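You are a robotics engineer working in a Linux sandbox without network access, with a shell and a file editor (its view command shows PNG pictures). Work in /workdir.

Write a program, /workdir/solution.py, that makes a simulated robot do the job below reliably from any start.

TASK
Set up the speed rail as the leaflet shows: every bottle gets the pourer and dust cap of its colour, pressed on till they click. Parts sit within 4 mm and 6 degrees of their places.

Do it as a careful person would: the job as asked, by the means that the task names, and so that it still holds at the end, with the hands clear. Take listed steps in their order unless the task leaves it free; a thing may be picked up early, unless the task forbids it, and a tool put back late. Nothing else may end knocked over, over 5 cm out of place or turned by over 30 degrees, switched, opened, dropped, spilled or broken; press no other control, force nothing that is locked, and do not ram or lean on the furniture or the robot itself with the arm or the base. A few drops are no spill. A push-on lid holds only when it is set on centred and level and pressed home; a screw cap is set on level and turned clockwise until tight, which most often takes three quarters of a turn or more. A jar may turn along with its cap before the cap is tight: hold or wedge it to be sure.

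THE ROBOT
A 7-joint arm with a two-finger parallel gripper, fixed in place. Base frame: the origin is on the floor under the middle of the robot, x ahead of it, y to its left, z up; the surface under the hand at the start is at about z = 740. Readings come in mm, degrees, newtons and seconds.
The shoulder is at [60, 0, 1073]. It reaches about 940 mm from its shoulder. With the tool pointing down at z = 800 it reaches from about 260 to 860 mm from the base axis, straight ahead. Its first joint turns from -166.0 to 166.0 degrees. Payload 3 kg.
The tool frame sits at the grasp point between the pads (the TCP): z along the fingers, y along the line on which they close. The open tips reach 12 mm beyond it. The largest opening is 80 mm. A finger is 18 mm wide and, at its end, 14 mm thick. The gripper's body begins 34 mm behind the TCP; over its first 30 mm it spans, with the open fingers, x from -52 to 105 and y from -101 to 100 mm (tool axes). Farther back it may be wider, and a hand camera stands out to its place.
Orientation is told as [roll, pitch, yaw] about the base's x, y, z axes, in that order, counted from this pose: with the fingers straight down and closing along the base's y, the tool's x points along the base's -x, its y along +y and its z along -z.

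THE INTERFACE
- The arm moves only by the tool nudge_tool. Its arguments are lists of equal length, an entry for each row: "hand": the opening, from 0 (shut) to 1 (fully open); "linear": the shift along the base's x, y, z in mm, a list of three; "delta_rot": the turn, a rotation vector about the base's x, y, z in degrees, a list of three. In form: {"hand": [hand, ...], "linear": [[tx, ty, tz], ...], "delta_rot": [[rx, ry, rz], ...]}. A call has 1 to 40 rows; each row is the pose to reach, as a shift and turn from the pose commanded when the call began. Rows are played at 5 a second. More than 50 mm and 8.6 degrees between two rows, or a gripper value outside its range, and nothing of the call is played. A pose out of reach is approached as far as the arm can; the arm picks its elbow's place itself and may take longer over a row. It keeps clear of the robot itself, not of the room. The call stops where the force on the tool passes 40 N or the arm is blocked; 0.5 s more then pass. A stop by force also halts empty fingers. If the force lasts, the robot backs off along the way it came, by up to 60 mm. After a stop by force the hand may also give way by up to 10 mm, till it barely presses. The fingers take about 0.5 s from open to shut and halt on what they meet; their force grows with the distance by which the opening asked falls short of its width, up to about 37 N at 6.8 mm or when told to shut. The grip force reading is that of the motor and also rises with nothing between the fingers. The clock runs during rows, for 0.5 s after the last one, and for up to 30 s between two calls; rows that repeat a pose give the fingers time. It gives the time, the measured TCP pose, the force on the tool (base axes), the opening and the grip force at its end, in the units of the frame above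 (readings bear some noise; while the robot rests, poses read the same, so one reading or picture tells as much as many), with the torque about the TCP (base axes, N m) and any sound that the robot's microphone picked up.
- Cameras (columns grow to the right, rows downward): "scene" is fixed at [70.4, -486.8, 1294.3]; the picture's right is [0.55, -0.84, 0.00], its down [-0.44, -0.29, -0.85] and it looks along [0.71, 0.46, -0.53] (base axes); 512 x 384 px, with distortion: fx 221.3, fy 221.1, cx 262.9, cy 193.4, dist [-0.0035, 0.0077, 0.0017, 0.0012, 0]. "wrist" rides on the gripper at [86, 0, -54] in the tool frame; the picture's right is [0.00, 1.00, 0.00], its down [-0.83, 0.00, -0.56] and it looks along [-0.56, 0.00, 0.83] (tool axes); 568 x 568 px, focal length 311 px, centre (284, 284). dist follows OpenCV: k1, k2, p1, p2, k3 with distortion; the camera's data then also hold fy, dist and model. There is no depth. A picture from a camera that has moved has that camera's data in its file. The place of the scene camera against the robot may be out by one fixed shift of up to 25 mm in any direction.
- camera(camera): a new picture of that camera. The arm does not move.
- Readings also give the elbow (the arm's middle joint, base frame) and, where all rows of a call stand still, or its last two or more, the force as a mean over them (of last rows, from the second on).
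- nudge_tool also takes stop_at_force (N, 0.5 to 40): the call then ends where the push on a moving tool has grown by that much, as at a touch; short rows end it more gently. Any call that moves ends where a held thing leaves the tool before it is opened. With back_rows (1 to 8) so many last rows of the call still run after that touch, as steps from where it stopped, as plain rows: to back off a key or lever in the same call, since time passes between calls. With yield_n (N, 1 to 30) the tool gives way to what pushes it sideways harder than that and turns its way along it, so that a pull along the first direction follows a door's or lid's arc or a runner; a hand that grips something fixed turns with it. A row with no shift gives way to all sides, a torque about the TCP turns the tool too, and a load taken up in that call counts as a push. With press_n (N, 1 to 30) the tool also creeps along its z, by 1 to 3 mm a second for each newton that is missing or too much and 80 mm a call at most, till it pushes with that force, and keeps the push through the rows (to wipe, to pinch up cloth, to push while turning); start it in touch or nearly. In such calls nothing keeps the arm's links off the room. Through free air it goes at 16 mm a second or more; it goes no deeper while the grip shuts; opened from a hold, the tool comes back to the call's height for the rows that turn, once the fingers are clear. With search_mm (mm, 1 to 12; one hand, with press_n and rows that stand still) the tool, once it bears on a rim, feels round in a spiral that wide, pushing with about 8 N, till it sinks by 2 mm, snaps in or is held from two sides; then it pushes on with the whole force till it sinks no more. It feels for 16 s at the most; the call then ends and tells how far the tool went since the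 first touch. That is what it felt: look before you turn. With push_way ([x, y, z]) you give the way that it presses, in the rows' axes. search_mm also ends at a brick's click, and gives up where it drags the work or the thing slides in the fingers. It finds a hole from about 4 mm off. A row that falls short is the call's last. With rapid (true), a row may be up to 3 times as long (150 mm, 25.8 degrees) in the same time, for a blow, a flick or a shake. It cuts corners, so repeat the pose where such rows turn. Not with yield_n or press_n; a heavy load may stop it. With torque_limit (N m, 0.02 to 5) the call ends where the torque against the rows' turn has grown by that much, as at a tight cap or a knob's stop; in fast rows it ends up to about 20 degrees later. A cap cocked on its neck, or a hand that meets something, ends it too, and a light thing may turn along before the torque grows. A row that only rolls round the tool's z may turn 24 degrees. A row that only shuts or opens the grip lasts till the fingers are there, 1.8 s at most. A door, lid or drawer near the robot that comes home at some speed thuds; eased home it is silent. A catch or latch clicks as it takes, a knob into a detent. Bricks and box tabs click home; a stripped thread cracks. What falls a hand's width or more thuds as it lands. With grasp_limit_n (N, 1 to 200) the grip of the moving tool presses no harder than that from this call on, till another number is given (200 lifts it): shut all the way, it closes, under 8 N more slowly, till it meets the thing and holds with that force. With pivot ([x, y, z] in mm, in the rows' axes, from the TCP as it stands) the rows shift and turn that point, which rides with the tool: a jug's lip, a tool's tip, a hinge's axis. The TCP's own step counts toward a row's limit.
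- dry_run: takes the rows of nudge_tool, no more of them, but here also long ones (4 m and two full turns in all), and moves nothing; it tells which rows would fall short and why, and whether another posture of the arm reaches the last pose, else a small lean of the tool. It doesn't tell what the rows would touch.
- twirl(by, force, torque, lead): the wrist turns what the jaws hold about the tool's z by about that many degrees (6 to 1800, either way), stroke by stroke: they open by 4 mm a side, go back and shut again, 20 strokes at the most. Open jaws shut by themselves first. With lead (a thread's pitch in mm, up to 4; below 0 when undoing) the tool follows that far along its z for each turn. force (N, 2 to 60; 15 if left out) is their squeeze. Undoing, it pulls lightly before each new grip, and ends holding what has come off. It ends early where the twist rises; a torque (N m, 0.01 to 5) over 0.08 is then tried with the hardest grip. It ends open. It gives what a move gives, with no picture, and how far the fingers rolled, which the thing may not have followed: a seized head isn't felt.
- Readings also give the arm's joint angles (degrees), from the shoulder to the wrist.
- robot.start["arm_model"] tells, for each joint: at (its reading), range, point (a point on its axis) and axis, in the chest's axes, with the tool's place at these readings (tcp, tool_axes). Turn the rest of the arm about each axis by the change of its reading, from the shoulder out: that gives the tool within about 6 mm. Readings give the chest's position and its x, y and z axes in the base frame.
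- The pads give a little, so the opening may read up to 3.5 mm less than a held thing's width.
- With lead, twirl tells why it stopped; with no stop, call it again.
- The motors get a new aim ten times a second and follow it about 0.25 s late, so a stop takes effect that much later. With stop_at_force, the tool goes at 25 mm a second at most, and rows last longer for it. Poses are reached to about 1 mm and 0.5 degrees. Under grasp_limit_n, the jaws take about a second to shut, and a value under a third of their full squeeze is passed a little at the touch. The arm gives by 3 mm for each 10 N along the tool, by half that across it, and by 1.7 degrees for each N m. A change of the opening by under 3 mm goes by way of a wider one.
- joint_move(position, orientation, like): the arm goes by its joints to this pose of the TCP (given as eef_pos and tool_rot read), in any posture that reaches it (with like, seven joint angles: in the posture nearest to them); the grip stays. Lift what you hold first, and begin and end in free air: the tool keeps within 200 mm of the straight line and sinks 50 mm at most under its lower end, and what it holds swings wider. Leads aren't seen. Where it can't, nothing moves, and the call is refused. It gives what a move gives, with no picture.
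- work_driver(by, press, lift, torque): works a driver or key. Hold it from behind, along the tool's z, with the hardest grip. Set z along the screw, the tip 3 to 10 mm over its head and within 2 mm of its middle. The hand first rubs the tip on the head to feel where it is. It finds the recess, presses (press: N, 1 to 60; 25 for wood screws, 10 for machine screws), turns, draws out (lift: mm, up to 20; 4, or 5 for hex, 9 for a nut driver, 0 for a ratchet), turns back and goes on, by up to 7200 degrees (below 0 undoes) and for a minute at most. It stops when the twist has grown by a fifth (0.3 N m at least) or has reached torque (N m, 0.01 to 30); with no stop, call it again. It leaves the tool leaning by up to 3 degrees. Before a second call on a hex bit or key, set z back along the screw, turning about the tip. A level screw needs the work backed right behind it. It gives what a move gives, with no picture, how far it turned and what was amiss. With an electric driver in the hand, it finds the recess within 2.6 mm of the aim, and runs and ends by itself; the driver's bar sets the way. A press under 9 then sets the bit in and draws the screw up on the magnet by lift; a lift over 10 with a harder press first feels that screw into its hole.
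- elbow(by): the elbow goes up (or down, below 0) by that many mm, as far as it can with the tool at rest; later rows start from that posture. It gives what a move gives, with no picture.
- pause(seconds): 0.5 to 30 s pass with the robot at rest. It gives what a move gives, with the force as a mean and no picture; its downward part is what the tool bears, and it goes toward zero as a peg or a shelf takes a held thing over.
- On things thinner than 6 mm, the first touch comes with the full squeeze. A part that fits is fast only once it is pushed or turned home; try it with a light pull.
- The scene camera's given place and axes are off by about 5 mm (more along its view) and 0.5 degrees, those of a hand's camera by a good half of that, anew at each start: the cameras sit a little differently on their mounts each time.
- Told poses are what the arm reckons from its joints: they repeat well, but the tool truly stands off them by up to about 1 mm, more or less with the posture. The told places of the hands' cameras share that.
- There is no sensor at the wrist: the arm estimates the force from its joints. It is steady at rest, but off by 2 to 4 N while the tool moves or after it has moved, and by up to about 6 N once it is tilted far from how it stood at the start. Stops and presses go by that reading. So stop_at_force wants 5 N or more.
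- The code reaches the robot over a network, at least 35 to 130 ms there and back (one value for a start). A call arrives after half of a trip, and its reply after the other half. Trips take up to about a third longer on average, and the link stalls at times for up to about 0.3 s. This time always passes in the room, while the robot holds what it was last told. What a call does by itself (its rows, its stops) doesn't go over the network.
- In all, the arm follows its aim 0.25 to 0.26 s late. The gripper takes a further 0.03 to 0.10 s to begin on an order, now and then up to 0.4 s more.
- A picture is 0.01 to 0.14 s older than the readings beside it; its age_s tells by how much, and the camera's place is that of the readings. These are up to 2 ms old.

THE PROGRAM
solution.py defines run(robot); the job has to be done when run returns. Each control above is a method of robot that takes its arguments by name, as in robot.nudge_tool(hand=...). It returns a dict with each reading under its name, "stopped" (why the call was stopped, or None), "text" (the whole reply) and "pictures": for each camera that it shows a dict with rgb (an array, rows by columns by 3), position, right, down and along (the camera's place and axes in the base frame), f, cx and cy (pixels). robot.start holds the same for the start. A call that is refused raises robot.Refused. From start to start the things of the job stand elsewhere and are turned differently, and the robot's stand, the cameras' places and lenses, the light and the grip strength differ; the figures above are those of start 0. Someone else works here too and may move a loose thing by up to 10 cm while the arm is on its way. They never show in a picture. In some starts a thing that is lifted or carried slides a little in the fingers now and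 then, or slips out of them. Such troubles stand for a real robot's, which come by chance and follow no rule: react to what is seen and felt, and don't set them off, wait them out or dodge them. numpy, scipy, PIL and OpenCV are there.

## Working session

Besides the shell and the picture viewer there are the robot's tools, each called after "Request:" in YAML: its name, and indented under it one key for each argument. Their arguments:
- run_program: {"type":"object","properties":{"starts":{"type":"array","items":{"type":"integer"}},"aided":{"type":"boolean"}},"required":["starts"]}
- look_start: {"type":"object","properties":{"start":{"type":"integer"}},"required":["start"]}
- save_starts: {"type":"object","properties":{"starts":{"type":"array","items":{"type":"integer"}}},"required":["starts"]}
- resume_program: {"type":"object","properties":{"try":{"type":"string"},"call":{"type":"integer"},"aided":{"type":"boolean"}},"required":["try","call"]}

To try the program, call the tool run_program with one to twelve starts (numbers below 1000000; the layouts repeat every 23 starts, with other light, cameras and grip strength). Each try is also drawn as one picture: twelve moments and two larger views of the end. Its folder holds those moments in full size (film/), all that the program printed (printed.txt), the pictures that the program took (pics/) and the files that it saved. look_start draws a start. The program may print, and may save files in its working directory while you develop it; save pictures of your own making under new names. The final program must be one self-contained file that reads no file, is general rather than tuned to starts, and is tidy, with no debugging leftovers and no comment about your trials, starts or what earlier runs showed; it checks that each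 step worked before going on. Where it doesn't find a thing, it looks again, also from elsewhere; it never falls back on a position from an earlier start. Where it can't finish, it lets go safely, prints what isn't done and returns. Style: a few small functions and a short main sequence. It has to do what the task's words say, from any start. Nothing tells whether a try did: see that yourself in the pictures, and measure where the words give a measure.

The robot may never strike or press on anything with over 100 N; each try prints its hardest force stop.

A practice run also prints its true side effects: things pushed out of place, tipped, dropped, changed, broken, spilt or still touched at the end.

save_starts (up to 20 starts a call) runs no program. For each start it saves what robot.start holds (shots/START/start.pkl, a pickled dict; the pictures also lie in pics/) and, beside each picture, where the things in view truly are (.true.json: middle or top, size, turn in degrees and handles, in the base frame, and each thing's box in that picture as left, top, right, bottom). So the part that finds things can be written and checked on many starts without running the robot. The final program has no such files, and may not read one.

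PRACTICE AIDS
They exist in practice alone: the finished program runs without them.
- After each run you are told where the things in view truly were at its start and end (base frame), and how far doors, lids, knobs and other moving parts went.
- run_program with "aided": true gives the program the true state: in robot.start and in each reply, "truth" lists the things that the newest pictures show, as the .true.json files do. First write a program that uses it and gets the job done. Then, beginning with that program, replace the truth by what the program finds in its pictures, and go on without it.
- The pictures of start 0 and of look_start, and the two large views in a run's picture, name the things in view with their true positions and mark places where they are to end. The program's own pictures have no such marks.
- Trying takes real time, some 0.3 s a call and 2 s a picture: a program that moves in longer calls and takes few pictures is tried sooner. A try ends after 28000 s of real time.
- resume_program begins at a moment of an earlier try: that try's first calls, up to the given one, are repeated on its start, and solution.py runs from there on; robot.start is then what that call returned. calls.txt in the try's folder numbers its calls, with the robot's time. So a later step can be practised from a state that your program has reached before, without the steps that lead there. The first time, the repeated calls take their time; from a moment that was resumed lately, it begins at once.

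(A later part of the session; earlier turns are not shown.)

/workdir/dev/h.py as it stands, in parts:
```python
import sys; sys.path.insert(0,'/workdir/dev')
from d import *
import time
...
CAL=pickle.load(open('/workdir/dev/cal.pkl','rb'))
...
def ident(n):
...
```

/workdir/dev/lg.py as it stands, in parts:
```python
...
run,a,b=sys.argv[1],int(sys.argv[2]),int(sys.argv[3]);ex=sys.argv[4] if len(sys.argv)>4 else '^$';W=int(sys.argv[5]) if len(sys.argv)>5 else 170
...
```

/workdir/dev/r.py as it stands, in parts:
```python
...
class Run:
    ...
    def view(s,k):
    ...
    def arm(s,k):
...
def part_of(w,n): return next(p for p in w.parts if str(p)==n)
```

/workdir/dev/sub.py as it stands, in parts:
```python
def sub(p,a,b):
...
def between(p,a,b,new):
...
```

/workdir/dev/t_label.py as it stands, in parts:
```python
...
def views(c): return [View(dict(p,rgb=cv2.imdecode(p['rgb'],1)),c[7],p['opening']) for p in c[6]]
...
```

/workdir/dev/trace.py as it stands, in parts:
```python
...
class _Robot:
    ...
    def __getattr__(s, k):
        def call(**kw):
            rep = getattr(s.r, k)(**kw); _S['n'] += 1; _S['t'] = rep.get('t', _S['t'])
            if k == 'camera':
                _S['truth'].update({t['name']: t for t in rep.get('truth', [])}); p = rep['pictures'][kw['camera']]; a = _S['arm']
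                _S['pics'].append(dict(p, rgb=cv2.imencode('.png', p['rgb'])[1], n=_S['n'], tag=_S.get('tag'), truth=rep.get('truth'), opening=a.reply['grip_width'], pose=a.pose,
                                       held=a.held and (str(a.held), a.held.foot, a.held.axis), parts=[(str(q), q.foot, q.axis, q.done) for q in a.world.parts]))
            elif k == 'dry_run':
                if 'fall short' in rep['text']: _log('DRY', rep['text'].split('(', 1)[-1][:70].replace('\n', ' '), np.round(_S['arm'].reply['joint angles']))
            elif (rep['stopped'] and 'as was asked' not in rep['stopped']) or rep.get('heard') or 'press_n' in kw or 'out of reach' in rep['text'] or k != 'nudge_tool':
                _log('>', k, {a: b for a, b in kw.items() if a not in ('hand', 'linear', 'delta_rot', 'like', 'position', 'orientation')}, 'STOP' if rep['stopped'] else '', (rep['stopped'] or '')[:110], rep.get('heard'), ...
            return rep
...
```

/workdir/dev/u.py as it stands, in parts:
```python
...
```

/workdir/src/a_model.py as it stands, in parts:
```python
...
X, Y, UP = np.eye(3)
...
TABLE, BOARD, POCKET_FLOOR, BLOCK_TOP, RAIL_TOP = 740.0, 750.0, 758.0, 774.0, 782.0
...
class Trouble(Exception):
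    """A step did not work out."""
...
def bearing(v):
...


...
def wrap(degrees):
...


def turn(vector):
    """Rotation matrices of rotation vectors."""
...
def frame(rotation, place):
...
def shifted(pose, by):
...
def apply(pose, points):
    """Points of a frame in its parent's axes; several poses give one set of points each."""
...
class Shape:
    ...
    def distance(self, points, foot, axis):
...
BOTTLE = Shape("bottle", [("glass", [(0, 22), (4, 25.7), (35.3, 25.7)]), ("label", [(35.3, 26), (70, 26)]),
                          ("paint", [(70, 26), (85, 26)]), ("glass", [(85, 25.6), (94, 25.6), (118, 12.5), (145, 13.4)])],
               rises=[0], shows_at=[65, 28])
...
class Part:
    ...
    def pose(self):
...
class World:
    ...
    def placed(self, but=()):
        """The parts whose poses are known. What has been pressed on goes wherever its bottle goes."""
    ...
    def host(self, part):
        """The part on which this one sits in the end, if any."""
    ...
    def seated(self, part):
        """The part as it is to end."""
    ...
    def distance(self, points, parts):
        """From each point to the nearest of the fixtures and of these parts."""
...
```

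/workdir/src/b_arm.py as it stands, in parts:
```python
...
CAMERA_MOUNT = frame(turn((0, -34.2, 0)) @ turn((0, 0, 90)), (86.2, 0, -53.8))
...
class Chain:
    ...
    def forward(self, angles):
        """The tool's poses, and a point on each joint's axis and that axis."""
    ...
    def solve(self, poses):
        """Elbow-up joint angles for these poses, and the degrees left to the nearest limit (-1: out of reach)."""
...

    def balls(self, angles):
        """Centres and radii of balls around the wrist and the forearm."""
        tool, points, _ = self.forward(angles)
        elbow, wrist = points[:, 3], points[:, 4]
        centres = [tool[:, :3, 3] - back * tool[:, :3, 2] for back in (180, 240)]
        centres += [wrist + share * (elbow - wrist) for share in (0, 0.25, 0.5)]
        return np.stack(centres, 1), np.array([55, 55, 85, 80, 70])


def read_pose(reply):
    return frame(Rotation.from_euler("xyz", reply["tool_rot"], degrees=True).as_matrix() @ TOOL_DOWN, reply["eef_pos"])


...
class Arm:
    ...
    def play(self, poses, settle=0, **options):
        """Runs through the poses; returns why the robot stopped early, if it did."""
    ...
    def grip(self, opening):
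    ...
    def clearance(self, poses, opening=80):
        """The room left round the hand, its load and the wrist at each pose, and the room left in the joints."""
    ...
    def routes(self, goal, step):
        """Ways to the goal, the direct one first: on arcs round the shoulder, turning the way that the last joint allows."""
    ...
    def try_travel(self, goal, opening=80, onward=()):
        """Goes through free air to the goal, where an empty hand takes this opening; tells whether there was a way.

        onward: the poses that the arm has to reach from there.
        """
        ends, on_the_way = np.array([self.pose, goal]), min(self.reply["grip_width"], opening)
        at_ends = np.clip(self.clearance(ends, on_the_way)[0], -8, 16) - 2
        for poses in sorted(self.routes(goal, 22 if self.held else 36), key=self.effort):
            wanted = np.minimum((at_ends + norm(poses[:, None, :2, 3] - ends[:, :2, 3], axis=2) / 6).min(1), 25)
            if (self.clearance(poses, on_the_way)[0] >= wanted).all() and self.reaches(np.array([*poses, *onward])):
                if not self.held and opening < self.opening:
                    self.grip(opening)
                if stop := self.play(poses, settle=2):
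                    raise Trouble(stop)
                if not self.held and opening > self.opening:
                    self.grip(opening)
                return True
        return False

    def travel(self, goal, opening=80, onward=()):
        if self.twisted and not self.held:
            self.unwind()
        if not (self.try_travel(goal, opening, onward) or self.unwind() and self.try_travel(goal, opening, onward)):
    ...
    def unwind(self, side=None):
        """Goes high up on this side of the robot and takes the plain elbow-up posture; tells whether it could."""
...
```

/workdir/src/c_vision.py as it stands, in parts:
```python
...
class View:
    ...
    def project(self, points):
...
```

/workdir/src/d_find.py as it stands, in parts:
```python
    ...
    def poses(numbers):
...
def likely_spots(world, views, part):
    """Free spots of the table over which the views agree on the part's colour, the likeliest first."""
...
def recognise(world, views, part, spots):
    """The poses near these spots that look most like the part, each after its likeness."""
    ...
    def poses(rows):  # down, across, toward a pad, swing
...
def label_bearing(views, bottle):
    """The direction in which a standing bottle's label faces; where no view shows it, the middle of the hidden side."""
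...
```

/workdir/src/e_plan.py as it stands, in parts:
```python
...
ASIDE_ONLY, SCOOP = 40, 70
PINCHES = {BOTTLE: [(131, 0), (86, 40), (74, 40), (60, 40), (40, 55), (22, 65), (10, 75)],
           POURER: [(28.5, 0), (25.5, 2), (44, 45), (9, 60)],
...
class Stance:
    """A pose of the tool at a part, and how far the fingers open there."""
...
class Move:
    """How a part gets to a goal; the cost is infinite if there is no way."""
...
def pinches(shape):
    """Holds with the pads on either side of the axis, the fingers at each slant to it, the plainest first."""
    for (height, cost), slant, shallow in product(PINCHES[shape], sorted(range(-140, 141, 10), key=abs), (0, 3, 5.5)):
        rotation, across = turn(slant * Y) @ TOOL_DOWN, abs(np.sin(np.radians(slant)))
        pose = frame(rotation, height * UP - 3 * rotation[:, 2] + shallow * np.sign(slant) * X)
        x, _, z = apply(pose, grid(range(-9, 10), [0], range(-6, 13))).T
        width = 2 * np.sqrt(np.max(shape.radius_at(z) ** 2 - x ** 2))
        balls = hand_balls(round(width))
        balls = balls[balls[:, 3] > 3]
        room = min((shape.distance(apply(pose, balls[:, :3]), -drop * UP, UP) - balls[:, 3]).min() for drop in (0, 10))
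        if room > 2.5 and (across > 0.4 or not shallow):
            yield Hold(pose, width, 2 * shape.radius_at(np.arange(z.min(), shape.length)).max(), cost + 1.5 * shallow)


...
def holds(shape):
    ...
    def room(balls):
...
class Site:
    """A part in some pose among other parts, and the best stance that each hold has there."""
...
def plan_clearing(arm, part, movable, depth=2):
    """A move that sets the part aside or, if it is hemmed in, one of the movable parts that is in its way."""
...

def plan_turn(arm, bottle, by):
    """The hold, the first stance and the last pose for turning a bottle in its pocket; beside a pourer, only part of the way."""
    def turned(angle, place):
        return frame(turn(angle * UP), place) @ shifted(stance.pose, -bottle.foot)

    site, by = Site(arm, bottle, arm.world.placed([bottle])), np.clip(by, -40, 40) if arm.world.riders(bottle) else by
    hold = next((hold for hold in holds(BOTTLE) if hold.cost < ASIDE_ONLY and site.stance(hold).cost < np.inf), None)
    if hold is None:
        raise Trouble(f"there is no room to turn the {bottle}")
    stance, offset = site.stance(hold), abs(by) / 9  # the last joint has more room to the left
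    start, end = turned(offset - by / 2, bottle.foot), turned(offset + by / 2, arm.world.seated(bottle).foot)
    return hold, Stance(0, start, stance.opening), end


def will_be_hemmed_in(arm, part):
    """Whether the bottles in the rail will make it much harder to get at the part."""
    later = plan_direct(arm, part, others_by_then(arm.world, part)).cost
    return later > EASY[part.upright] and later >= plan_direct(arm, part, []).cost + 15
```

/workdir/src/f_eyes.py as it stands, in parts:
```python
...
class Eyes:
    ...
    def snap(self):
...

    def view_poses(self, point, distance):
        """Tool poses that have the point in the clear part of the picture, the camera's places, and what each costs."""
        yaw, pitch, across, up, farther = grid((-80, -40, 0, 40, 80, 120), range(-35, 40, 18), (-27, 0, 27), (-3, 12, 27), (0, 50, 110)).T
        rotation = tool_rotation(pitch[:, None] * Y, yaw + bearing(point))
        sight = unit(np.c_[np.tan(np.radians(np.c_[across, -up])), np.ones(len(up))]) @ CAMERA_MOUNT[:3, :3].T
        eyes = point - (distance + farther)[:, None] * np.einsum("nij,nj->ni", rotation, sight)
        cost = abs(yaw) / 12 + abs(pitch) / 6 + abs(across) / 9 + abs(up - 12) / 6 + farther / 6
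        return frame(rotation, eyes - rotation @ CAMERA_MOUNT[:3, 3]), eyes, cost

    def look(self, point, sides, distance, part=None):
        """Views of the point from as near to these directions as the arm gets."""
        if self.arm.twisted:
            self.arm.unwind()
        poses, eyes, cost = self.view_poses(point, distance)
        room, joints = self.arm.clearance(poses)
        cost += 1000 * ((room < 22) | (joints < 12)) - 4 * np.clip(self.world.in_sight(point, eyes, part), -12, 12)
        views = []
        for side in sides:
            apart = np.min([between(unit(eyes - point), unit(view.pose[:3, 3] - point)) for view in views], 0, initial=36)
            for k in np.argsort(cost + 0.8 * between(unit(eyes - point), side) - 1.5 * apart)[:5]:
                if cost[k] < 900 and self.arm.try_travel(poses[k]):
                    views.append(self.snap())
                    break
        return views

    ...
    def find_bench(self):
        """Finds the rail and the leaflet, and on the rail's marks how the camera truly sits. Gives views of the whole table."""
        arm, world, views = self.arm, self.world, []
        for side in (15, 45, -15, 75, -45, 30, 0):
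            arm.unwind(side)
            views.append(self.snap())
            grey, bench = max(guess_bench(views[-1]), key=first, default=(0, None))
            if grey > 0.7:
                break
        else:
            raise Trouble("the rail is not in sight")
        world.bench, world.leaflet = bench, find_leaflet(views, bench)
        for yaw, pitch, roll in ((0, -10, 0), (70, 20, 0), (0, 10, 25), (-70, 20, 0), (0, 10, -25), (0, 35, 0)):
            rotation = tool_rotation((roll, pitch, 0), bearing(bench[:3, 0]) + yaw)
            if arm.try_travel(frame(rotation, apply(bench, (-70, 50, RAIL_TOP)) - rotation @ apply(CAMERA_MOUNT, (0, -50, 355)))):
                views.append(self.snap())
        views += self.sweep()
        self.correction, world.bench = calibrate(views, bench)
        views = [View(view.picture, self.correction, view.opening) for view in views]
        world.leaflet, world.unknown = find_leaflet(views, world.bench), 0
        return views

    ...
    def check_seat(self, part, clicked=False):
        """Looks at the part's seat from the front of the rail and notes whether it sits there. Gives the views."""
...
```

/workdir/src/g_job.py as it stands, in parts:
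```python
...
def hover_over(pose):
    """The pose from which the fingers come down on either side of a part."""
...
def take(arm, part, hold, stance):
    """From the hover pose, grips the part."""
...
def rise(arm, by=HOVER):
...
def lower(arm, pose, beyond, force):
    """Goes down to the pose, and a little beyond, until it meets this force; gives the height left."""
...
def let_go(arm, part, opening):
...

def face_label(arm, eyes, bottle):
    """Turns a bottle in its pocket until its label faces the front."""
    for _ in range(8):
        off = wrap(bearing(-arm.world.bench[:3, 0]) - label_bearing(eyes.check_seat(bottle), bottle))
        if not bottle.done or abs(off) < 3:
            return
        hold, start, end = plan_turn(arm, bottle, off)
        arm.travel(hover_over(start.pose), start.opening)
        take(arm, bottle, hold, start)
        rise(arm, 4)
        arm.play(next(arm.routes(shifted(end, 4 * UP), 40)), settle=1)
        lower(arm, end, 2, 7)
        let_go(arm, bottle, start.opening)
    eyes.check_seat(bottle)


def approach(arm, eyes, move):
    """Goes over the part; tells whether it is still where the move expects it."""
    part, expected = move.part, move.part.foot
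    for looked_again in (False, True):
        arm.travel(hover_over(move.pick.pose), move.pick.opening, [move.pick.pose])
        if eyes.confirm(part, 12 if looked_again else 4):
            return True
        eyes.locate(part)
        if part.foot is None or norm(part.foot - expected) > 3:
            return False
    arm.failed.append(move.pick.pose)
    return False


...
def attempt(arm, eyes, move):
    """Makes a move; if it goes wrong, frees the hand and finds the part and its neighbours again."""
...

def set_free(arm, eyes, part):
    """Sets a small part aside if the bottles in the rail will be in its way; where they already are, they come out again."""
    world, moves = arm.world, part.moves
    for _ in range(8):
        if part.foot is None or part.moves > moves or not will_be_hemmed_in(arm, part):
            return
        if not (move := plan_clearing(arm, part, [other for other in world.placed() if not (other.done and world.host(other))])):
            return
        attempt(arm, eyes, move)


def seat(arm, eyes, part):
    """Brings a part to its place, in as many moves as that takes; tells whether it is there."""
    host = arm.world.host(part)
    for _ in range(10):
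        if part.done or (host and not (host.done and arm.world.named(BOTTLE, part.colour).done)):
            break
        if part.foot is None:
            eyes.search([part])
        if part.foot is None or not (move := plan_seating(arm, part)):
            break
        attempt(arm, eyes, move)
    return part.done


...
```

```bash
cd /workdir && ls dev && ls -d */ && ls runs* 2>/dev/null | head -80; cat dev/r.py dev/sub.py dev/lg.py dev/par.sh; nproc; free -g
```

```text
__pycache__
ba.py
c1.npy
cal.pkl
cal1.py
cal2.py
cal3.py
close0.pkl
close1.pkl
close10.pkl
close11.pkl
close12.pkl
close13.pkl
close14.pkl
close15.pkl
close16.pkl
close17.pkl
close18.pkl
close19.pkl
close2.pkl
close20.pkl
close21.pkl
close22.pkl
close3.pkl
close4.pkl
close5.pkl
close6.pkl
close7.pkl
close8.pkl
close9.pkl
col.pkl
col1.py
col2.py
collect.py
d.py
drill.py
ex.py
fit.pkl
h.py
lab.py
labels.pkl
lg.py
marks.pkl
mos.py
mv.py
par.sh
r.py
sub.py
t1.py
t10.py
t11.py
t12.py
t2.py
t3.py
t4.py
t5.py
t6.py
t7.py
t8.py
t9.py
t_hand.py
t_hand2.py
t_label.py
t_map.py
trace.py
u.py
dev/
pics/
runs/
shots/
src/
start0/
003_start0
004_start1
005_start1
006_start0
006_start12
007_start1
007_start10
007_start11
007_start2
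007_start3
007_start4
007_start5
007_start6
007_start7
007_start8
007_start9
008_start13
008_start14
008_start15
008_start16
008_start17
008_start18
008_start19
008_start20
008_start21
008_start22
009_start0
009_start1
010_start0
010_start4
010_start7
011_start4
012_start4
013_start1
013_start2
013_start3
013_start4
013_start5
013_start6
015_start8
016_start10
016_start11
016_start12
016_start13
016_start14
016_start16
016_start19
016_start2
016_start22
016_start5
016_start8
016_start9
017_start13
017_start19
017_start2
017_start22
017_start5
017_start8
018_start10
018_start11
018_start17
018_start18
018_start20
018_start9
019_start0
020_start0
# load a traced run: R=Run('009_start0'); R.view(k); R.world(k); R.arm(k)
from h import *
from u import mont
class FakeRobot:
    def __init__(s): s.start=pickle.load(open('/workdir/shots/0/start.pkl','rb'))
    def dry_run(s,**k): return dict(text='')
class Run:
    def __init__(s,name):
        s.d=pickle.load(open(glob.glob(f'/workdir/runs/{name}/shots.pkl')[0],'rb')); s.shots=s.d['shots']
    def at(s,n): return max(k for k,x in enumerate(s.shots) if x['n']<=n)
    def view(s,k):
        p=dict(s.shots[k]); p['rgb']=cv2.imdecode(p['rgb'],1); return View(p,s.d['C'],p['opening'])
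    def world(s,k):
        ps=[]
        for n,f,a,d in s.shots[k]['parts']:
            c,nm=n.split(' ',1); ps.append(Part(next(x for x in STEPS if x.name==nm),c,f,a,d))
        return World(ps,s.d['bench'],s.d['leaflet'],0)
    def arm(s,k):
        a=Arm(FakeRobot(),s.world(k)); a.pose=s.shots[k]['pose']; return a
def part_of(w,n): return next(p for p in w.parts if str(p)==n)
def sub(p,a,b):
    p='/workdir/'+p; s=open(p).read(); assert s.count(a)==1,(p,s.count(a),a); open(p,'w').write(s.replace(a,b))
def between(p,a,b,new):
    "replace from a up to (not including) b; b None = end"
    p='/workdir/'+p; s=open(p).read(); i=s.index(a); j=len(s) if b is None else s.index(b,i); open(p,'w').write(s[:i]+new+s[j:])
#!/usr/bin/env python
# lg.py run from to [exclude-regex] [width]
import sys,re
run,a,b=sys.argv[1],int(sys.argv[2]),int(sys.argv[3]);ex=sys.argv[4] if len(sys.argv)>4 else '^$';W=int(sys.argv[5]) if len(sys.argv)>5 else 170
out=[];dry=0
for l in open(f'/workdir/runs/{run}/log.txt'):
    t=l.split()
    if not t or not t[0].isdigit() or not a<=int(t[0])<=b: continue
    if 'DRY' in l:
        dry+=1
        if dry>1: continue
    else: dry=0
    s=' '.join(t[:1]+t[3:]).replace('[ ','[').replace(' ]',']').replace('truetilt','tt').replace('stopped in row','row').replace('the force on the tool changed by as much as was asked; the commanded pose now lies on the r','force')
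    if not re.search(ex,s): out.append(s[:W])
print('\n'.join(out[:45]));print('...%d more'%(len(out)-45) if len(out)>45 else '')
#!/bin/bash
# par.sh script args... : splits args over two processes
export OMP_NUM_THREADS=1 OPENBLAS_NUM_THREADS=1 OPENCV_FOR_THREADS_NUM=1
s=$1; shift; a=(); b=(); i=0
for x in "$@"; do if (( i%2 )); then b+=($x); else a+=($x); fi; i=$((i+1)); done
python $s ${a[@]} > /tmp/o1 2>&1 & python $s ${b[@]} > /tmp/o2 2>&1; wait; cat /tmp/o1 /tmp/o2
2
               total        used        free      shared  buff/cache   available
Mem:               3           0           3           0           0           3
Swap:              0           0           0
```

```bash
cd /workdir && grep -l find_parts dev/*.py; df -h . | tail -1
```

```text
dev/t5.py
dev/trace.py
/dev/vda        252G  9.1G   73G  12% /
```

```bash
cd /workdir && cat dev/t5.py dev/h.py dev/d.py; tail -30 runs/018_start20/log.txt | cut -c1-200; grep -n "DRILL" runs/018_start20/log.txt
```

```text
from h import *
import h
FIT=pickle.load(open('fit.pkl','rb'))
for s in map(int,sys.argv[1:]):
    h.LOG=LOG=[]
    D=load(s);t0=time.time()
    XS=[x for x in D['shots'] if x['tag'] in('over','cal','survey')]
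    V=[View(x,np.eye(4),80) for x in XS]
    sc,B=max((g for v in V[:3] for g in guess_bench(v)),key=first)
    C,B=calibrate(V,B);V=[View(x,C,80) for x in XS]
    w=World([Part(*ident(n)) for n in D['truth']],B);t1=time.time()
    w.leaflet=find_leaflet(V,B);L=inv(B)@w.leaflet;t2=time.time()
    find_parts(w,V,w.parts)
    print(s,'rail %.2f'%sc,abs(C-CAL[s][0]).max().round(2),'leaflet',L[:2,3],bearing(L[:3,1]).round(1)-90,'time',np.diff([t0,t1,t2,time.time()]).round())
    TT={t['name']:t for x in XS for t in x['truth']}
    for n,p in zip(D['truth'],w.parts):
        t=TT.get(n,D['truth'][n]);cen=np.array(t['centre'])
        F=[(sc,norm(f.foot+f.axis*f.shape.length/2-cen)) if f else (0,999) for l in LOG for sc,f,q in l if q is p]
        good=max([a for a,e in F if e<8],default=0);bad=max([a for a,e in F if e>=20],default=0);rank=[k for k,(a,e) in enumerate(F) if e<8][:1]
        e=norm(p.foot+p.axis*p.shape.length/2-cen) if p.foot is not None else 999
        dt=between(p.axis,UP)-t['tilt'] if p.foot is not None else 0
        if e>4 or abs(dt)>6 or good<.4 or good-bad<.12: print('   ',n,'tilt',t['tilt'],'err %.1f %.0f good %.2f bad %.2f'%(e,dt,good,bad),rank,apply(inv(B),cen).round(),flush=True)
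import sys; sys.path.insert(0,'/workdir/dev')
from d import *
import time
for f in sorted(glob.glob('/workdir/src/*.py')): exec(compile(open(f).read(),f,'exec'))
CAL=pickle.load(open('/workdir/dev/cal.pkl','rb'))
NAME=dict(rum='black',pineapple='yellow',syrup='white',bitter='red',lime='green')
def ident(n):
    if 'jigger' in n: return JIGGER,'steel'
    if n.endswith('bottle'): return BOTTLE,NAME[n.split()[1]]
    if 'pourer' in n: return POURER,n.split()[0]
    if 'cap' in n: return CAP,n.split()[0]
    return None,None
def draw(view,part,size=200,pad=1.5,mid=None,ax=None):
    mid=part.middle if mid is None else mid;ax=part.axis if ax is None else ax
    sh=part.shape;eye=unit(view.pose[:3,3]-mid);ac=unit(np.cross(ax,eye))
    m=sketches(sh)[min(int((180-between(eye,ax))//4),44)].T@np.array([np.cross(ac,ax),ac,ax])+mid-sh.middle*ax
    uv=view.project(m);c=(uv.max(0)+uv.min(0))/2;r=max((uv.max(0)-uv.min(0)).max()/2*pad,10);k=size/2/r
    im=cv2.warpAffine(view.rgb,np.array([[k,0,size/2-k*c[0]],[0,k,size/2-k*c[1]]]),(size,size),flags=cv2.INTER_CUBIC)
    for p in uv[:EDGE_MARKS]: cv2.circle(im,tuple(np.round((p-c)*k+size/2).astype(int)),1,(0,255,255),-1)
    return im
import sys; sys.path.insert(0,'/workdir/dev')
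from u import *
import os
def rundir(s): return sorted(glob.glob(f'/workdir/runs/00[678]_start{s}'))[-1]
def load(s):
    D=pickle.load(open(rundir(s)+'/shots.pkl','rb'))
    for x in D['shots']: x['rgb']=cv2.imdecode(x['rgb'],1)
    return D
 882  1257   94  search ['red dust cap']
 903  1285   95   measure = red dust cap True 0.47 [-32.9 -63.4 774.4] tilt 83.5 ERR [-14.6  34.6 -13.6] truetilt 90 yaw -44.0
 903  1285  102  plan_seating = NO PLAN red dust cap
 903  1285  102  carry_out green dust cap -> SEAT h24 sl-0 off0.0 cost 0+1+0 lean 0 op 34
 907  1300  103   confirm = True 0.80 [-0.1 -0.   0. ]
 909  1304  103   take = w 17.4 of 18.0 F 29.9 q [-44  34 -14 124  20  24 -15]
 911  1305  103    slid_in_hand = prior  0.0 ERR [ 0.   0.  -0.5] truetilt 0 yaw -49.0
 914  1312  103    slid_in_hand = prior  0.0 ERR [ 0.6 -0.2 -0.5] truetilt 0 yaw -13.0
 915  1316  103     > nudge_tool {'stop_at_force': 14} STOP stopped in row 17: the force on the tool changed by as much as was asked; the commanded pose now lies on the r snap F [0.9, -0.5, 2.6] w 17.
 915  1316  103    lower = -0.4 F [0.9, -0.5, 2.6]
 927  1328  103   check_seat = green dust cap True 0.65 [   3.4 -112.5  914. ] tilt 0.0 ERR [ 0.2  1.1 -0.5] truetilt 0 yaw -13.0
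 934  1341  104   DRY row 6: the arm is stretched; short by 4.0 mm and 5.0 degrees; another  [-25.  61.  -9.  52.  10.  50.  -6.]
 935  1341  104   DRY row 6: the arm is stretched; short by 31.0 mm and 0.0 degrees; another [-25.  61.  -9.  52.  10.  50.  -6.]
 938  1349  104  measure = steel jigger True 0.64 [ 160.2 -313.9  740. ] tilt 0.0 ERR [0.4 1.  0.5] truetilt 0 yaw -51.0
 947  1360  105  measure = red dust cap True 0.49 [-30.2 -65.4 771. ] tilt 88.2 ERR [-11.8  32.7 -18.4] truetilt 90 yaw -44.0
 947  1360  117  plan_seating = NO PLAN red dust cap
 954  1383  118   DRY row 6: the arm is stretched; short by 4.0 mm and 5.0 degrees; another  [-27.  61.  -5.  52.   6.  50.  -4.]
 955  1383  118   DRY row 6: the arm is stretched; short by 31.0 mm and 0.0 degrees; another [-27.  61.  -5.  52.   6.  50.  -4.]
 958  1392  118  measure = steel jigger True 0.62 [ 160.3 -313.9  740. ] tilt 0.0 ERR [0.4 1.  0.5] truetilt 0 yaw -51.0
 967  1403  119  measure = red dust cap True 0.46 [-30.4 -65.2 771. ] tilt 88.2 ERR [-11.9  32.9 -18.4] truetilt 90 yaw -44.0
 967  1403  132  plan_seating = NO PLAN red dust cap
 967  1403  133  carry_out steel jigger -> SEAT h68 sl-30 off0.0 cost 0+17+12 lean 30 op 56
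 971  1423  133   confirm = True 0.49 [-1.2 -0.3  0. ]
 973  1428  133   take = w 40.0 of 38.9 F 29.9 q [-36  76  12  45   4  33 -32]
 975  1429  133    slid_in_hand = prior  0.0 ERR [0.4 1.  0.5] truetilt 1 yaw -51.0
 978  1435  133    slid_in_hand = prior  0.0 ERR [-0.2  0.6  0.5] truetilt 1 yaw 9.0
 979  1439  133   lower = -1.0 F [1.4, -0.3, 4.6]
 991  1452  134   check_seat = steel jigger True 0.50 [   4.1 -181.2  758. ] tilt 0.0 ERR [0.1 0.4 0.5] truetilt 0 yaw 9.0
 995  1458  134  > joint_move {}   None F [1.7, -0.4, 1.7] w 80.0 at [469.1, -133.9, 1150.0] 
 995  1458  134  END ['red dust cap']
138: 617   859   67   DRILL white pourer 75
206: 866  1237   93   DRILL red dust cap 0
```

```bash
cd /workdir && cp -r src /tmp/src_ctx5 && cat > /tmp/ed1.py <<'EOF'
import sys; sys.path.insert(0,'/workdir/dev')
from sub import *
# --- arm
between('src/b_arm.py','    def balls(self, angles):','\n\ndef read_pose','''    def balls(self, angles):
        """Centres and radii of balls around the wrist and the forearm, which bulges to one side."""
        tool, points, axes = self.forward(angles)
        elbow, wrist, side = points[:, 3], points[:, 4], axes[:, 5]
        centres = [tool[:, :3, 3] - back * tool[:, :3, 2] for back in (180, 240)]
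        centres += [wrist + share * (elbow - wrist) + out * side for share, out in ((0, 0), (0.25, 0), (0.5, 0), (0, 80), (0.28, 70))]
        return np.stack(centres, 1), np.array([55, 55, 85, 80, 70, 50, 35])
''')
sub('src/b_arm.py','''                    self.grip(opening)
                return True
        return False
''','''                    self.grip(opening)
                self.lift_elbow()
                return True
        return False

    def lift_elbow(self):
        """The elbow strays as the arm moves; this brings it back up to where the plans expect it."""
        _, points, _ = self.chain.forward(self.chain.solve(self.pose[None])[0])
        if norm(self.reply["elbow"] - points[0, 3]) > 50:
            self.reply = self.robot.elbow(by=300)
''')
# --- eyes
sub('src/f_eyes.py','''    def view_poses(self''','''    def view_from(self, pose):
        """A view from this pose of the tool, if the arm gets there."""
        with suppress(Trouble):
            if self.arm.try_travel(pose):
                return self.snap()
        return None

    def view_poses(self''')
sub('src/f_eyes.py','''                if cost[k] < 900 and self.arm.try_travel(poses[k]):
                    views.append(self.snap())
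                    break
''','''                if cost[k] < 900 and (view := self.view_from(poses[k])):
                    views.append(view)
                    break
''')
sub('src/f_eyes.py','''            if arm.try_travel(frame(rotation, apply(bench, (-70, 50, RAIL_TOP)) - rotation @ apply(CAMERA_MOUNT, (0, -50, 355)))):
                views.append(self.snap())
''','''            if view := self.view_from(frame(rotation, apply(bench, (-70, 50, RAIL_TOP)) - rotation @ apply(CAMERA_MOUNT, (0, -50, 355)))):
                views.append(view)
''')
# --- pinches
sub('src/e_plan.py','BOTTLE: [(131, 0)','BOTTLE: [(129.5, 0)')
sub('dev/trace.py',"or k != 'nudge_tool':","or k not in ('nudge_tool', 'elbow'):")
EOF
python /tmp/ed1.py; sed -n 1,30p runs/018_start17/log.txt | cut -c1-330; tail -5 runs/018_start17/calls.txt | cut -c1-400
```

```text
   2     3    0   > joint_move {}   None F [0.6, 1.4, -0.6] w 80.1 at [475.4, 110.3, 1150.3] 
  19    22    1   DRY row 6: the arm is stretched; short by 23.0 mm and 5.0 degrees; no clea [ 24.  17.  -3. 101. -19.  82.  27.]
  20    22    1   DRY row 7: the arm is stretched; short by 23.0 mm and 5.0 degrees; no clea [ 24.  17.  -3. 101. -19.  82.  27.]
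  21    22    1   DRY row 8: the arm is stretched; short by 26.0 mm and 0.0 degrees; no clea [ 24.  17.  -3. 101. -19.  82.  27.]
  22    22    1   DRY row 8: the arm is stretched; short by 26.0 mm and 0.0 degrees; no clea [ 24.  17.  -3. 101. -19.  82.  27.]
  23    22    1   DRY row 8: the arm is stretched; short by 4.0 mm and 1.0 degrees; no clear [ 24.  17.  -3. 101. -19.  82.  27.]
  24    22    1   DRY row 9: the arm is stretched; short by 16.0 mm and 4.0 degrees; no clea [ 24.  17.  -3. 101. -19.  82.  27.]
  25    22    1   DRY row 15: the arm is stretched; short by 14.0 mm and 3.0 degrees; no cle [ 24.  17.  -3. 101. -19.  82.  27.]
  26    22    1   DRY row 15: the arm is stretched; short by 14.0 mm and 3.0 degrees; no cle [ 24.  17.  -3. 101. -19.  82.  27.]
  27    22    1   DRY row 15: the arm is stretched; short by 15.0 mm and 3.0 degrees; no cle [ 24.  17.  -3. 101. -19.  82.  27.]
  28    22    1   DRY row 15: the arm is stretched; short by 17.0 mm and 3.0 degrees; no cle [ 24.  17.  -3. 101. -19.  82.  27.]
  29    22    1   DRY row 19: the arm is stretched; short by 26.0 mm and 0.0 degrees; no cle [ 24.  17.  -3. 101. -19.  82.  27.]
  30    22    1   DRY row 19: the arm is stretched; short by 26.0 mm and 0.0 degrees; no cle [ 24.  17.  -3. 101. -19.  82.  27.]
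  31    22    1   DRY row 19: the arm is stretched; short by 27.0 mm and 0.0 degrees; no cle [ 24.  17.  -3. 101. -19.  82.  27.]
  32    22    1   DRY row 19: the arm is stretched; short by 28.0 mm and 0.0 degrees; no cle [ 24.  17.  -3. 101. -19.  82.  27.]
  80    84    4  find_bench = 22 [709.8 -18.3   0. ] [-0.2 -0.2  1.2] leaflet [157.5  -5.4 740. ]
  89   122   31  measure = steel jigger True 0.59 [-176.7 -300.2  758. ] tilt 87.8 ERR [-0.5  1.7 -0.4] truetilt 88 yaw -84.0
  98   135   32  measure = black bottle True 0.70 [  12.3 -371.3  750. ] tilt 0.0 ERR [-0.1  1.5  0.5] truetilt 0 yaw 131.0
 107   150   32  measure = red dust cap True 0.79 [  80.6 -406.7  738.6] tilt 1.1 ERR [ 0.   1.2 -1.9] truetilt 0 yaw 112.0
 116   161   33  measure = yellow dust cap True 0.86 [-199.1 -226.   740. ] tilt 0.0 ERR [ 0.3  1.3 -0.5] truetilt 0 yaw 2.0
 125   173   34  measure = white dust cap True 0.83 [  -1.4 -302.1  750. ] tilt 0.0 ERR [ 0.2  1.6 -0.5] truetilt 0 yaw 7.0
 130   181   34   > nudge_tool {}   None F [-0.8, -0.3, -0.4] w 80.1 at [782.2, -348.4, 959.1] 
 130   181   34   EXC measure Trouble('out of reach')
 131   182   34  > nudge_tool {}   None F [0.9, 1.2, -1.7] w 80.1 at [780.3, -347.1, 973.9] 
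 134   188   34  > joint_move {}   None F [-0.5, -0.5, -0.7] w 80.1 at [452.7, -175.3, 1150.0] 
 134   188   34  END ['black bottle', 'yellow bottle', 'white bottle', 'red bottle', 'green bottle', 'black pourer', 'yellow pourer', 'white pourer', 'red pourer', 'green pourer', 'black dust cap', 'yellow dust cap', 'white dust cap', 'red dust cap', 'green dust cap', 'steel jigger']
130 180.8 s nudge_tool
131 182.2 s nudge_tool
132 182.3 s dry_run
133 186.7 s nudge_tool
134 187.5 s joint_move
```

```bash
cd /workdir && grep -h "carry_out.*bottle" runs/01[678]_*/log.txt | sed 's/.*carry_out//' | grep -v "sl-0 off0.0" | sed 's/\[.*\]/ASIDE/' | awk '{$1="";print}' | sort | uniq -c | sort -k1nr | head -50
```

```text
      3  bottle -> SEAT h131 sl40 off5.5 cost 8+22+36 lean 40 op 43
      2  bottle -> ASIDE tilt 0.0 h131 sl40 off0.0 cost 0+32+14 lean 40 op 43
      2  bottle -> SEAT h131 sl-20 off0.0 cost 0+8+7 lean 20 op 43
      2  bottle -> SEAT h86 sl-60 off0.0 cost 8+24+35 lean 31 op 68
      2  bottle -> SEAT h86 sl-60 off0.0 cost 8+28+35 lean 31 op 68
      1  bottle -> ASIDE tilt 0.0 h131 sl-10 off0.0 cost 0+4+5 lean 10 op 43
      1  bottle -> ASIDE tilt 0.0 h131 sl-40 off5.5 cost 8+36+19 lean 40 op 43
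      1  bottle -> ASIDE tilt 0.0 h131 sl-40 off5.5 cost 8+37+19 lean 40 op 43
      1  bottle -> ASIDE tilt 0.0 h131 sl10 off0.0 cost 0+2+9 lean 10 op 43
      1  bottle -> ASIDE tilt 0.0 h131 sl30 off5.5 cost 8+34+12 lean 21 op 43
      1  bottle -> ASIDE tilt 0.0 h131 sl40 off5.5 cost 8+42+16 lean 40 op 43
      1  bottle -> ASIDE tilt 0.0 h131 sl40 off5.5 cost 8+44+16 lean 39 op 43
      1  bottle -> ASIDE tilt 0.0 h131 sl50 off0.0 cost 0+34+19 lean 50 op 43
      1  bottle -> ASIDE tilt 0.0 h131 sl50 off0.0 cost 0+35+19 lean 50 op 43
      1  bottle -> ASIDE tilt 0.0 h60 sl70 off0.0 cost 40+10+36 lean 20 op 68
      1  bottle -> ASIDE tilt 0.0 h60 sl70 off0.0 cost 40+11+34 lean 20 op 68
      1  bottle -> ASIDE tilt 0.0 h60 sl70 off0.0 cost 40+20+37 lean 22 op 68
      1  bottle -> ASIDE tilt 90.0 h10 sl-100 off5.5 cost 68+102+67 lean 25 op 60
      1  bottle -> ASIDE tilt 90.0 h22 sl-110 off3.0 cost 54+47+21 lean 24 op 68
      1  bottle -> ASIDE tilt 90.0 h22 sl120 off3.0 cost 54+37+23 lean 30 op 68
      1  bottle -> ASIDE tilt 90.0 h40 sl-110 off5.5 cost 48+59+16 lean 29 op 60
      1  bottle -> ASIDE tilt 90.0 h60 sl-100 off0.0 cost 10+14+10 lean 9 op 68
      1  bottle -> ASIDE tilt 90.0 h60 sl-100 off0.0 cost 10+26+9 lean 18 op 68
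      1  bottle -> ASIDE tilt 90.0 h60 sl-100 off0.0 cost 10+31+9 lean 18 op 68
      1  bottle -> ASIDE tilt 90.0 h60 sl-110 off0.0 cost 10+21+11 lean 22 op 68
      1  bottle -> ASIDE tilt 90.0 h60 sl100 off0.0 cost 10+6+7 lean 9 op 68
      1  bottle -> ASIDE tilt 90.0 h60 sl100 off0.0 cost 10+8+7 lean 12 op 68
      1  bottle -> ASIDE tilt 90.0 h60 sl100 off5.5 cost 48+39+6 lean 24 op 68
      1  bottle -> ASIDE tilt 90.0 h60 sl110 off3.0 cost 44+22+8 lean 21 op 68
      1  bottle -> ASIDE tilt 90.0 h60 sl110 off3.0 cost 44+32+8 lean 24 op 68
      1  bottle -> SEAT h131 sl-20 off0.0 cost 0+10+8 lean 20 op 43
      1  bottle -> SEAT h131 sl-20 off0.0 cost 0+13+7 lean 20 op 43
      1  bottle -> SEAT h131 sl-20 off0.0 cost 0+7+7 lean 20 op 43
      1  bottle -> SEAT h131 sl-20 off0.0 cost 0+9+7 lean 20 op 43
      1  bottle -> SEAT h131 sl-30 off0.0 cost 0+13+11 lean 30 op 43
      1  bottle -> SEAT h131 sl-40 off0.0 cost 0+26+16 lean 40 op 43
      1  bottle -> SEAT h131 sl10 off0.0 cost 0+9+4 lean 10 op 43
      1  bottle -> SEAT h131 sl40 off0.0 cost 0+26+29 lean 40 op 43
      1  bottle -> SEAT h131 sl40 off5.5 cost 8+22+28 lean 40 op 43
      1  bottle -> SEAT h131 sl40 off5.5 cost 8+22+38 lean 40 op 43
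      1  bottle -> SEAT h131 sl40 off5.5 cost 8+23+38 lean 40 op 43
      1  bottle -> SEAT h131 sl40 off5.5 cost 8+27+20 lean 40 op 43
      1  bottle -> SEAT h131 sl40 off5.5 cost 8+27+21 lean 40 op 43
      1  bottle -> SEAT h74 sl60 off0.0 cost 8+25+29 lean 30 op 68
      1  bottle -> SEAT h74 sl60 off0.0 cost 8+30+29 lean 31 op 68
      1  bottle -> SEAT h74 sl70 off0.0 cost 8+15+39 lean 20 op 68
      1  bottle -> SEAT h74 sl70 off0.0 cost 8+16+38 lean 20 op 68
      1  bottle -> SEAT h74 sl70 off0.0 cost 8+17+38 lean 21 op 68
      1  bottle -> SEAT h74 sl70 off0.0 cost 8+20+38 lean 21 op 68
      1  bottle -> SEAT h74 sl70 off0.0 cost 8+25+48 lean 21 op 68
```

```bash
cd /workdir && cat > /tmp/ed2.py <<'EOF'
import sys; sys.path.insert(0,'/workdir/dev')
from sub import *
sub('src/f_eyes.py','''        with suppress(Trouble):
            if self.arm.try_travel(pose):
''','''        with suppress(Trouble):
            if self.arm.twisted:
                self.arm.unwind()
            if self.arm.try_travel(pose):
''')
sub('src/f_eyes.py','''        if self.arm.twisted:
            self.arm.unwind()
        poses, eyes, cost =''','''        poses, eyes, cost =''')
sub('src/e_plan.py',"cost + 1.5 * shallow)","cost + (3 if shape is BOTTLE else 1.5) * shallow)")
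between('src/e_plan.py','def plan_turn(','def will_be_hemmed_in','''def plan_turn(arm, bottle, by):
    """The hold, the first stance and the last pose for turning a bottle in its pocket, as far as there is room."""
    site, seat = Site(arm, bottle, arm.world.placed([bottle])), arm.world.seated(bottle)
    angles = np.linspace(-by / 2, by / 2, 13) + abs(by) / 9  # the last joint has more room to the left
    for share, hold in product((1, 0.5, 0.25, 0.1), holds(BOTTLE)):
        if hold.cost < ASIDE_ONLY and (stance := site.stance(hold)).cost < np.inf:
            arc = frame(turn(share * angles[:, None] * UP), bottle.foot) @ shifted(stance.pose, -bottle.foot)
            if np.min(arm.clearance(arc, stance.opening)) > 1:
                return hold, Stance(0, arc[0], stance.opening), shifted(arc[-1], seat.foot - bottle.foot)
    raise Trouble(f"there is no room to turn the {bottle}")


''')
between('src/g_job.py','def face_label(','def approach(','''def turn_bottle(arm, bottle, by):
    hold, start, end = plan_turn(arm, bottle, by)
    arm.travel(hover_over(start.pose), start.opening)
    take(arm, bottle, hold, start)
    rise(arm, 4)
    arm.play(next(arm.routes(shifted(end, 4 * UP), 40)), settle=1)
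    lower(arm, end, 2, 7)
    let_go(arm, bottle, start.opening)


def face_label(arm, eyes, bottle):
    """Turns a bottle in its pocket until its label faces the front; only then is it done."""
    for allowed in (3, 3, 3, 4, 4, 5, 5):
        off = wrap(bearing(-arm.world.bench[:3, 0]) - label_bearing(eyes.check_seat(bottle), bottle))
        if not bottle.done or abs(off) < allowed:
            return
        bottle.done = False
        turn_bottle(arm, bottle, off)


''')
between('src/g_job.py','def set_free(','def seat(','''def set_free(arm, eyes, part):
    """Sets a small part aside if the bottles in the rail will be in its way; where they already are, they come out meanwhile."""
    world, moves, taken_out = arm.world, part.moves, []
    for _ in range(8):
        if part.foot is None or part.moves > moves or not will_be_hemmed_in(arm, part):
            break
        if not (move := plan_clearing(arm, part, [other for other in world.placed() if not (other.done and world.host(other))])):
            break
        if move.part.done:
            taken_out.append(move)
        attempt(arm, eyes, move)
    for out in reversed(taken_out):
        if out.part.foot is not None and norm(out.part.middle - out.goal.middle) < 5:
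            attempt(arm, eyes, Move(0, out.part, world.seated(out.part), out.hold, out.drop, out.pick))


''')
EOF
python /tmp/ed2.py && cat > dev/t13.py <<'EOF'
# re-run the searches of a traced run offline: t13.py run part-name call_from call_to
from r import *
R=Run(sys.argv[1]);name=sys.argv[2];a,b=int(sys.argv[3]),int(sys.argv[4])
ks=[k for k,x in enumerate(R.shots) if a<=x['n']<=b]
print([(R.shots[k]['n'],R.shots[k]['tag']) for k in ks])
w=R.world(ks[-1]);p=part_of(w,name);p.foot=None
V=[R.view(k) for k in ks]
T={t['name']:t for k in ks for t in R.shots[k]['truth'] or []}
t=next((t for n,t in T.items() if ident(n)==(p.shape,p.colour)),None)
if t: print('true',apply(inv(w.bench),t['centre']),t['tilt'])
spots=likely_spots(w,V,p);print(np.round([apply(inv(w.bench),s) for s in spots]))
for sc,f in recognise(w,V,p,spots): print('%.2f'%sc,apply(inv(w.bench),f.foot+f.axis*f.shape.length/2).round(1),between(f.axis,UP).round(),w.distance(f.skin,w.placed()).min().round(1),w.distance(f.skin,[]).min().round(1))
if t:
    ims=[]
    for v in V:
        c=v.project(np.array(t['centre'],float));ims.append(cv2.warpAffine(v.rgb,np.array([[2,0,150-2*c[0]],[0,2,150-2*c[1]]]),(300,300),flags=cv2.INTER_CUBIC))
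    ims+=[0*ims[0]]*(-len(ims)%4)
    cv2.imwrite('/tmp/a.png',np.vstack([np.hstack(ims[i:i+4]) for i in range(0,len(ims),4)])[...,::-1])
EOF
cd dev && python lg.py 018_start20 860 905 && python t13.py 018_start20 "red dust cap" 868 903
```

```text
861 slid_in_hand = prior 0.5 ERR [0.6 -0.2 -0.4] tt 0 yaw 153.0
865 slid_in_hand = prior 0.0 ERR [0.9 1.7 1.5] tt 1 yaw 39.0
866 DRILL red dust cap 0
867 > nudge_tool {} thud F [1.1, 0.3, 0.4] w 49.8 at [652.9, -171.2, 986.1]
867 EXC carry_out Trouble('drill')
869 > pause {'seconds': 3} None F [-0.5, -0.6, 0.7] w 49.8 at [653.0, -171.1, 1031.0]
873 > joint_move {} None F [1.1, -0.5, 1.7] w 79.7 at [476.0, -108.4, 1150.0]
882 measure = red dust cap False 0.30 [4.1 -40.9 919.] tilt 0.0 ERR [22.9 39.7 146.5] tt 90 yaw -44.0
882 search ['red dust cap']
903 measure = red dust cap True 0.47 [-32.9 -63.4 774.4] tilt 83.5 ERR [-14.6 34.6 -13.6] tt 90 yaw -44.0
903 plan_seating = NO PLAN red dust cap
903 carry_out green dust cap -> SEAT h24 sl-0 off0.0 cost 0+1+0 lean 0 op 34

[(876, 'measure red dust cap'), (879, 'measure red dust cap'), (882, 'measure red dust cap'), (885, 'search '), (888, 'search '), (891, 'search '), (894, 'search '), (897, 'measure red dust cap'), (900, 'measure red dust cap'), (903, 'measure red dust cap')]
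true [-18.82 -80.61 790.  ] 90
[[-26. -87. 793.]
 [-35. -51. 793.]
 [-26. -72. 806.]
 [-32. -45. 806.]
 [-35. -24. 793.]
 [ 34. -66. 793.]
 [ 52.  12. 774.]
 [ 58.  21. 761.]]
0.31 [-37.9 -47.9 795.4] 57.0 -3.3 -3.3
0.54 [-20.6 -78.  798.8] 45.0 -1.9 -1.9
0.56 [-18.1 -77.8 793.8] 61.0 -4.5 -4.5
0.66 [-19.5 -79.7 791. ] 90.0 0.2 0.2
0.67 [-18.6 -80.  789.6] 89.0 -1.4 -1.4
0.59 [-19.2 -77.8 795.9] 50.0 -4.2 -4.2
```

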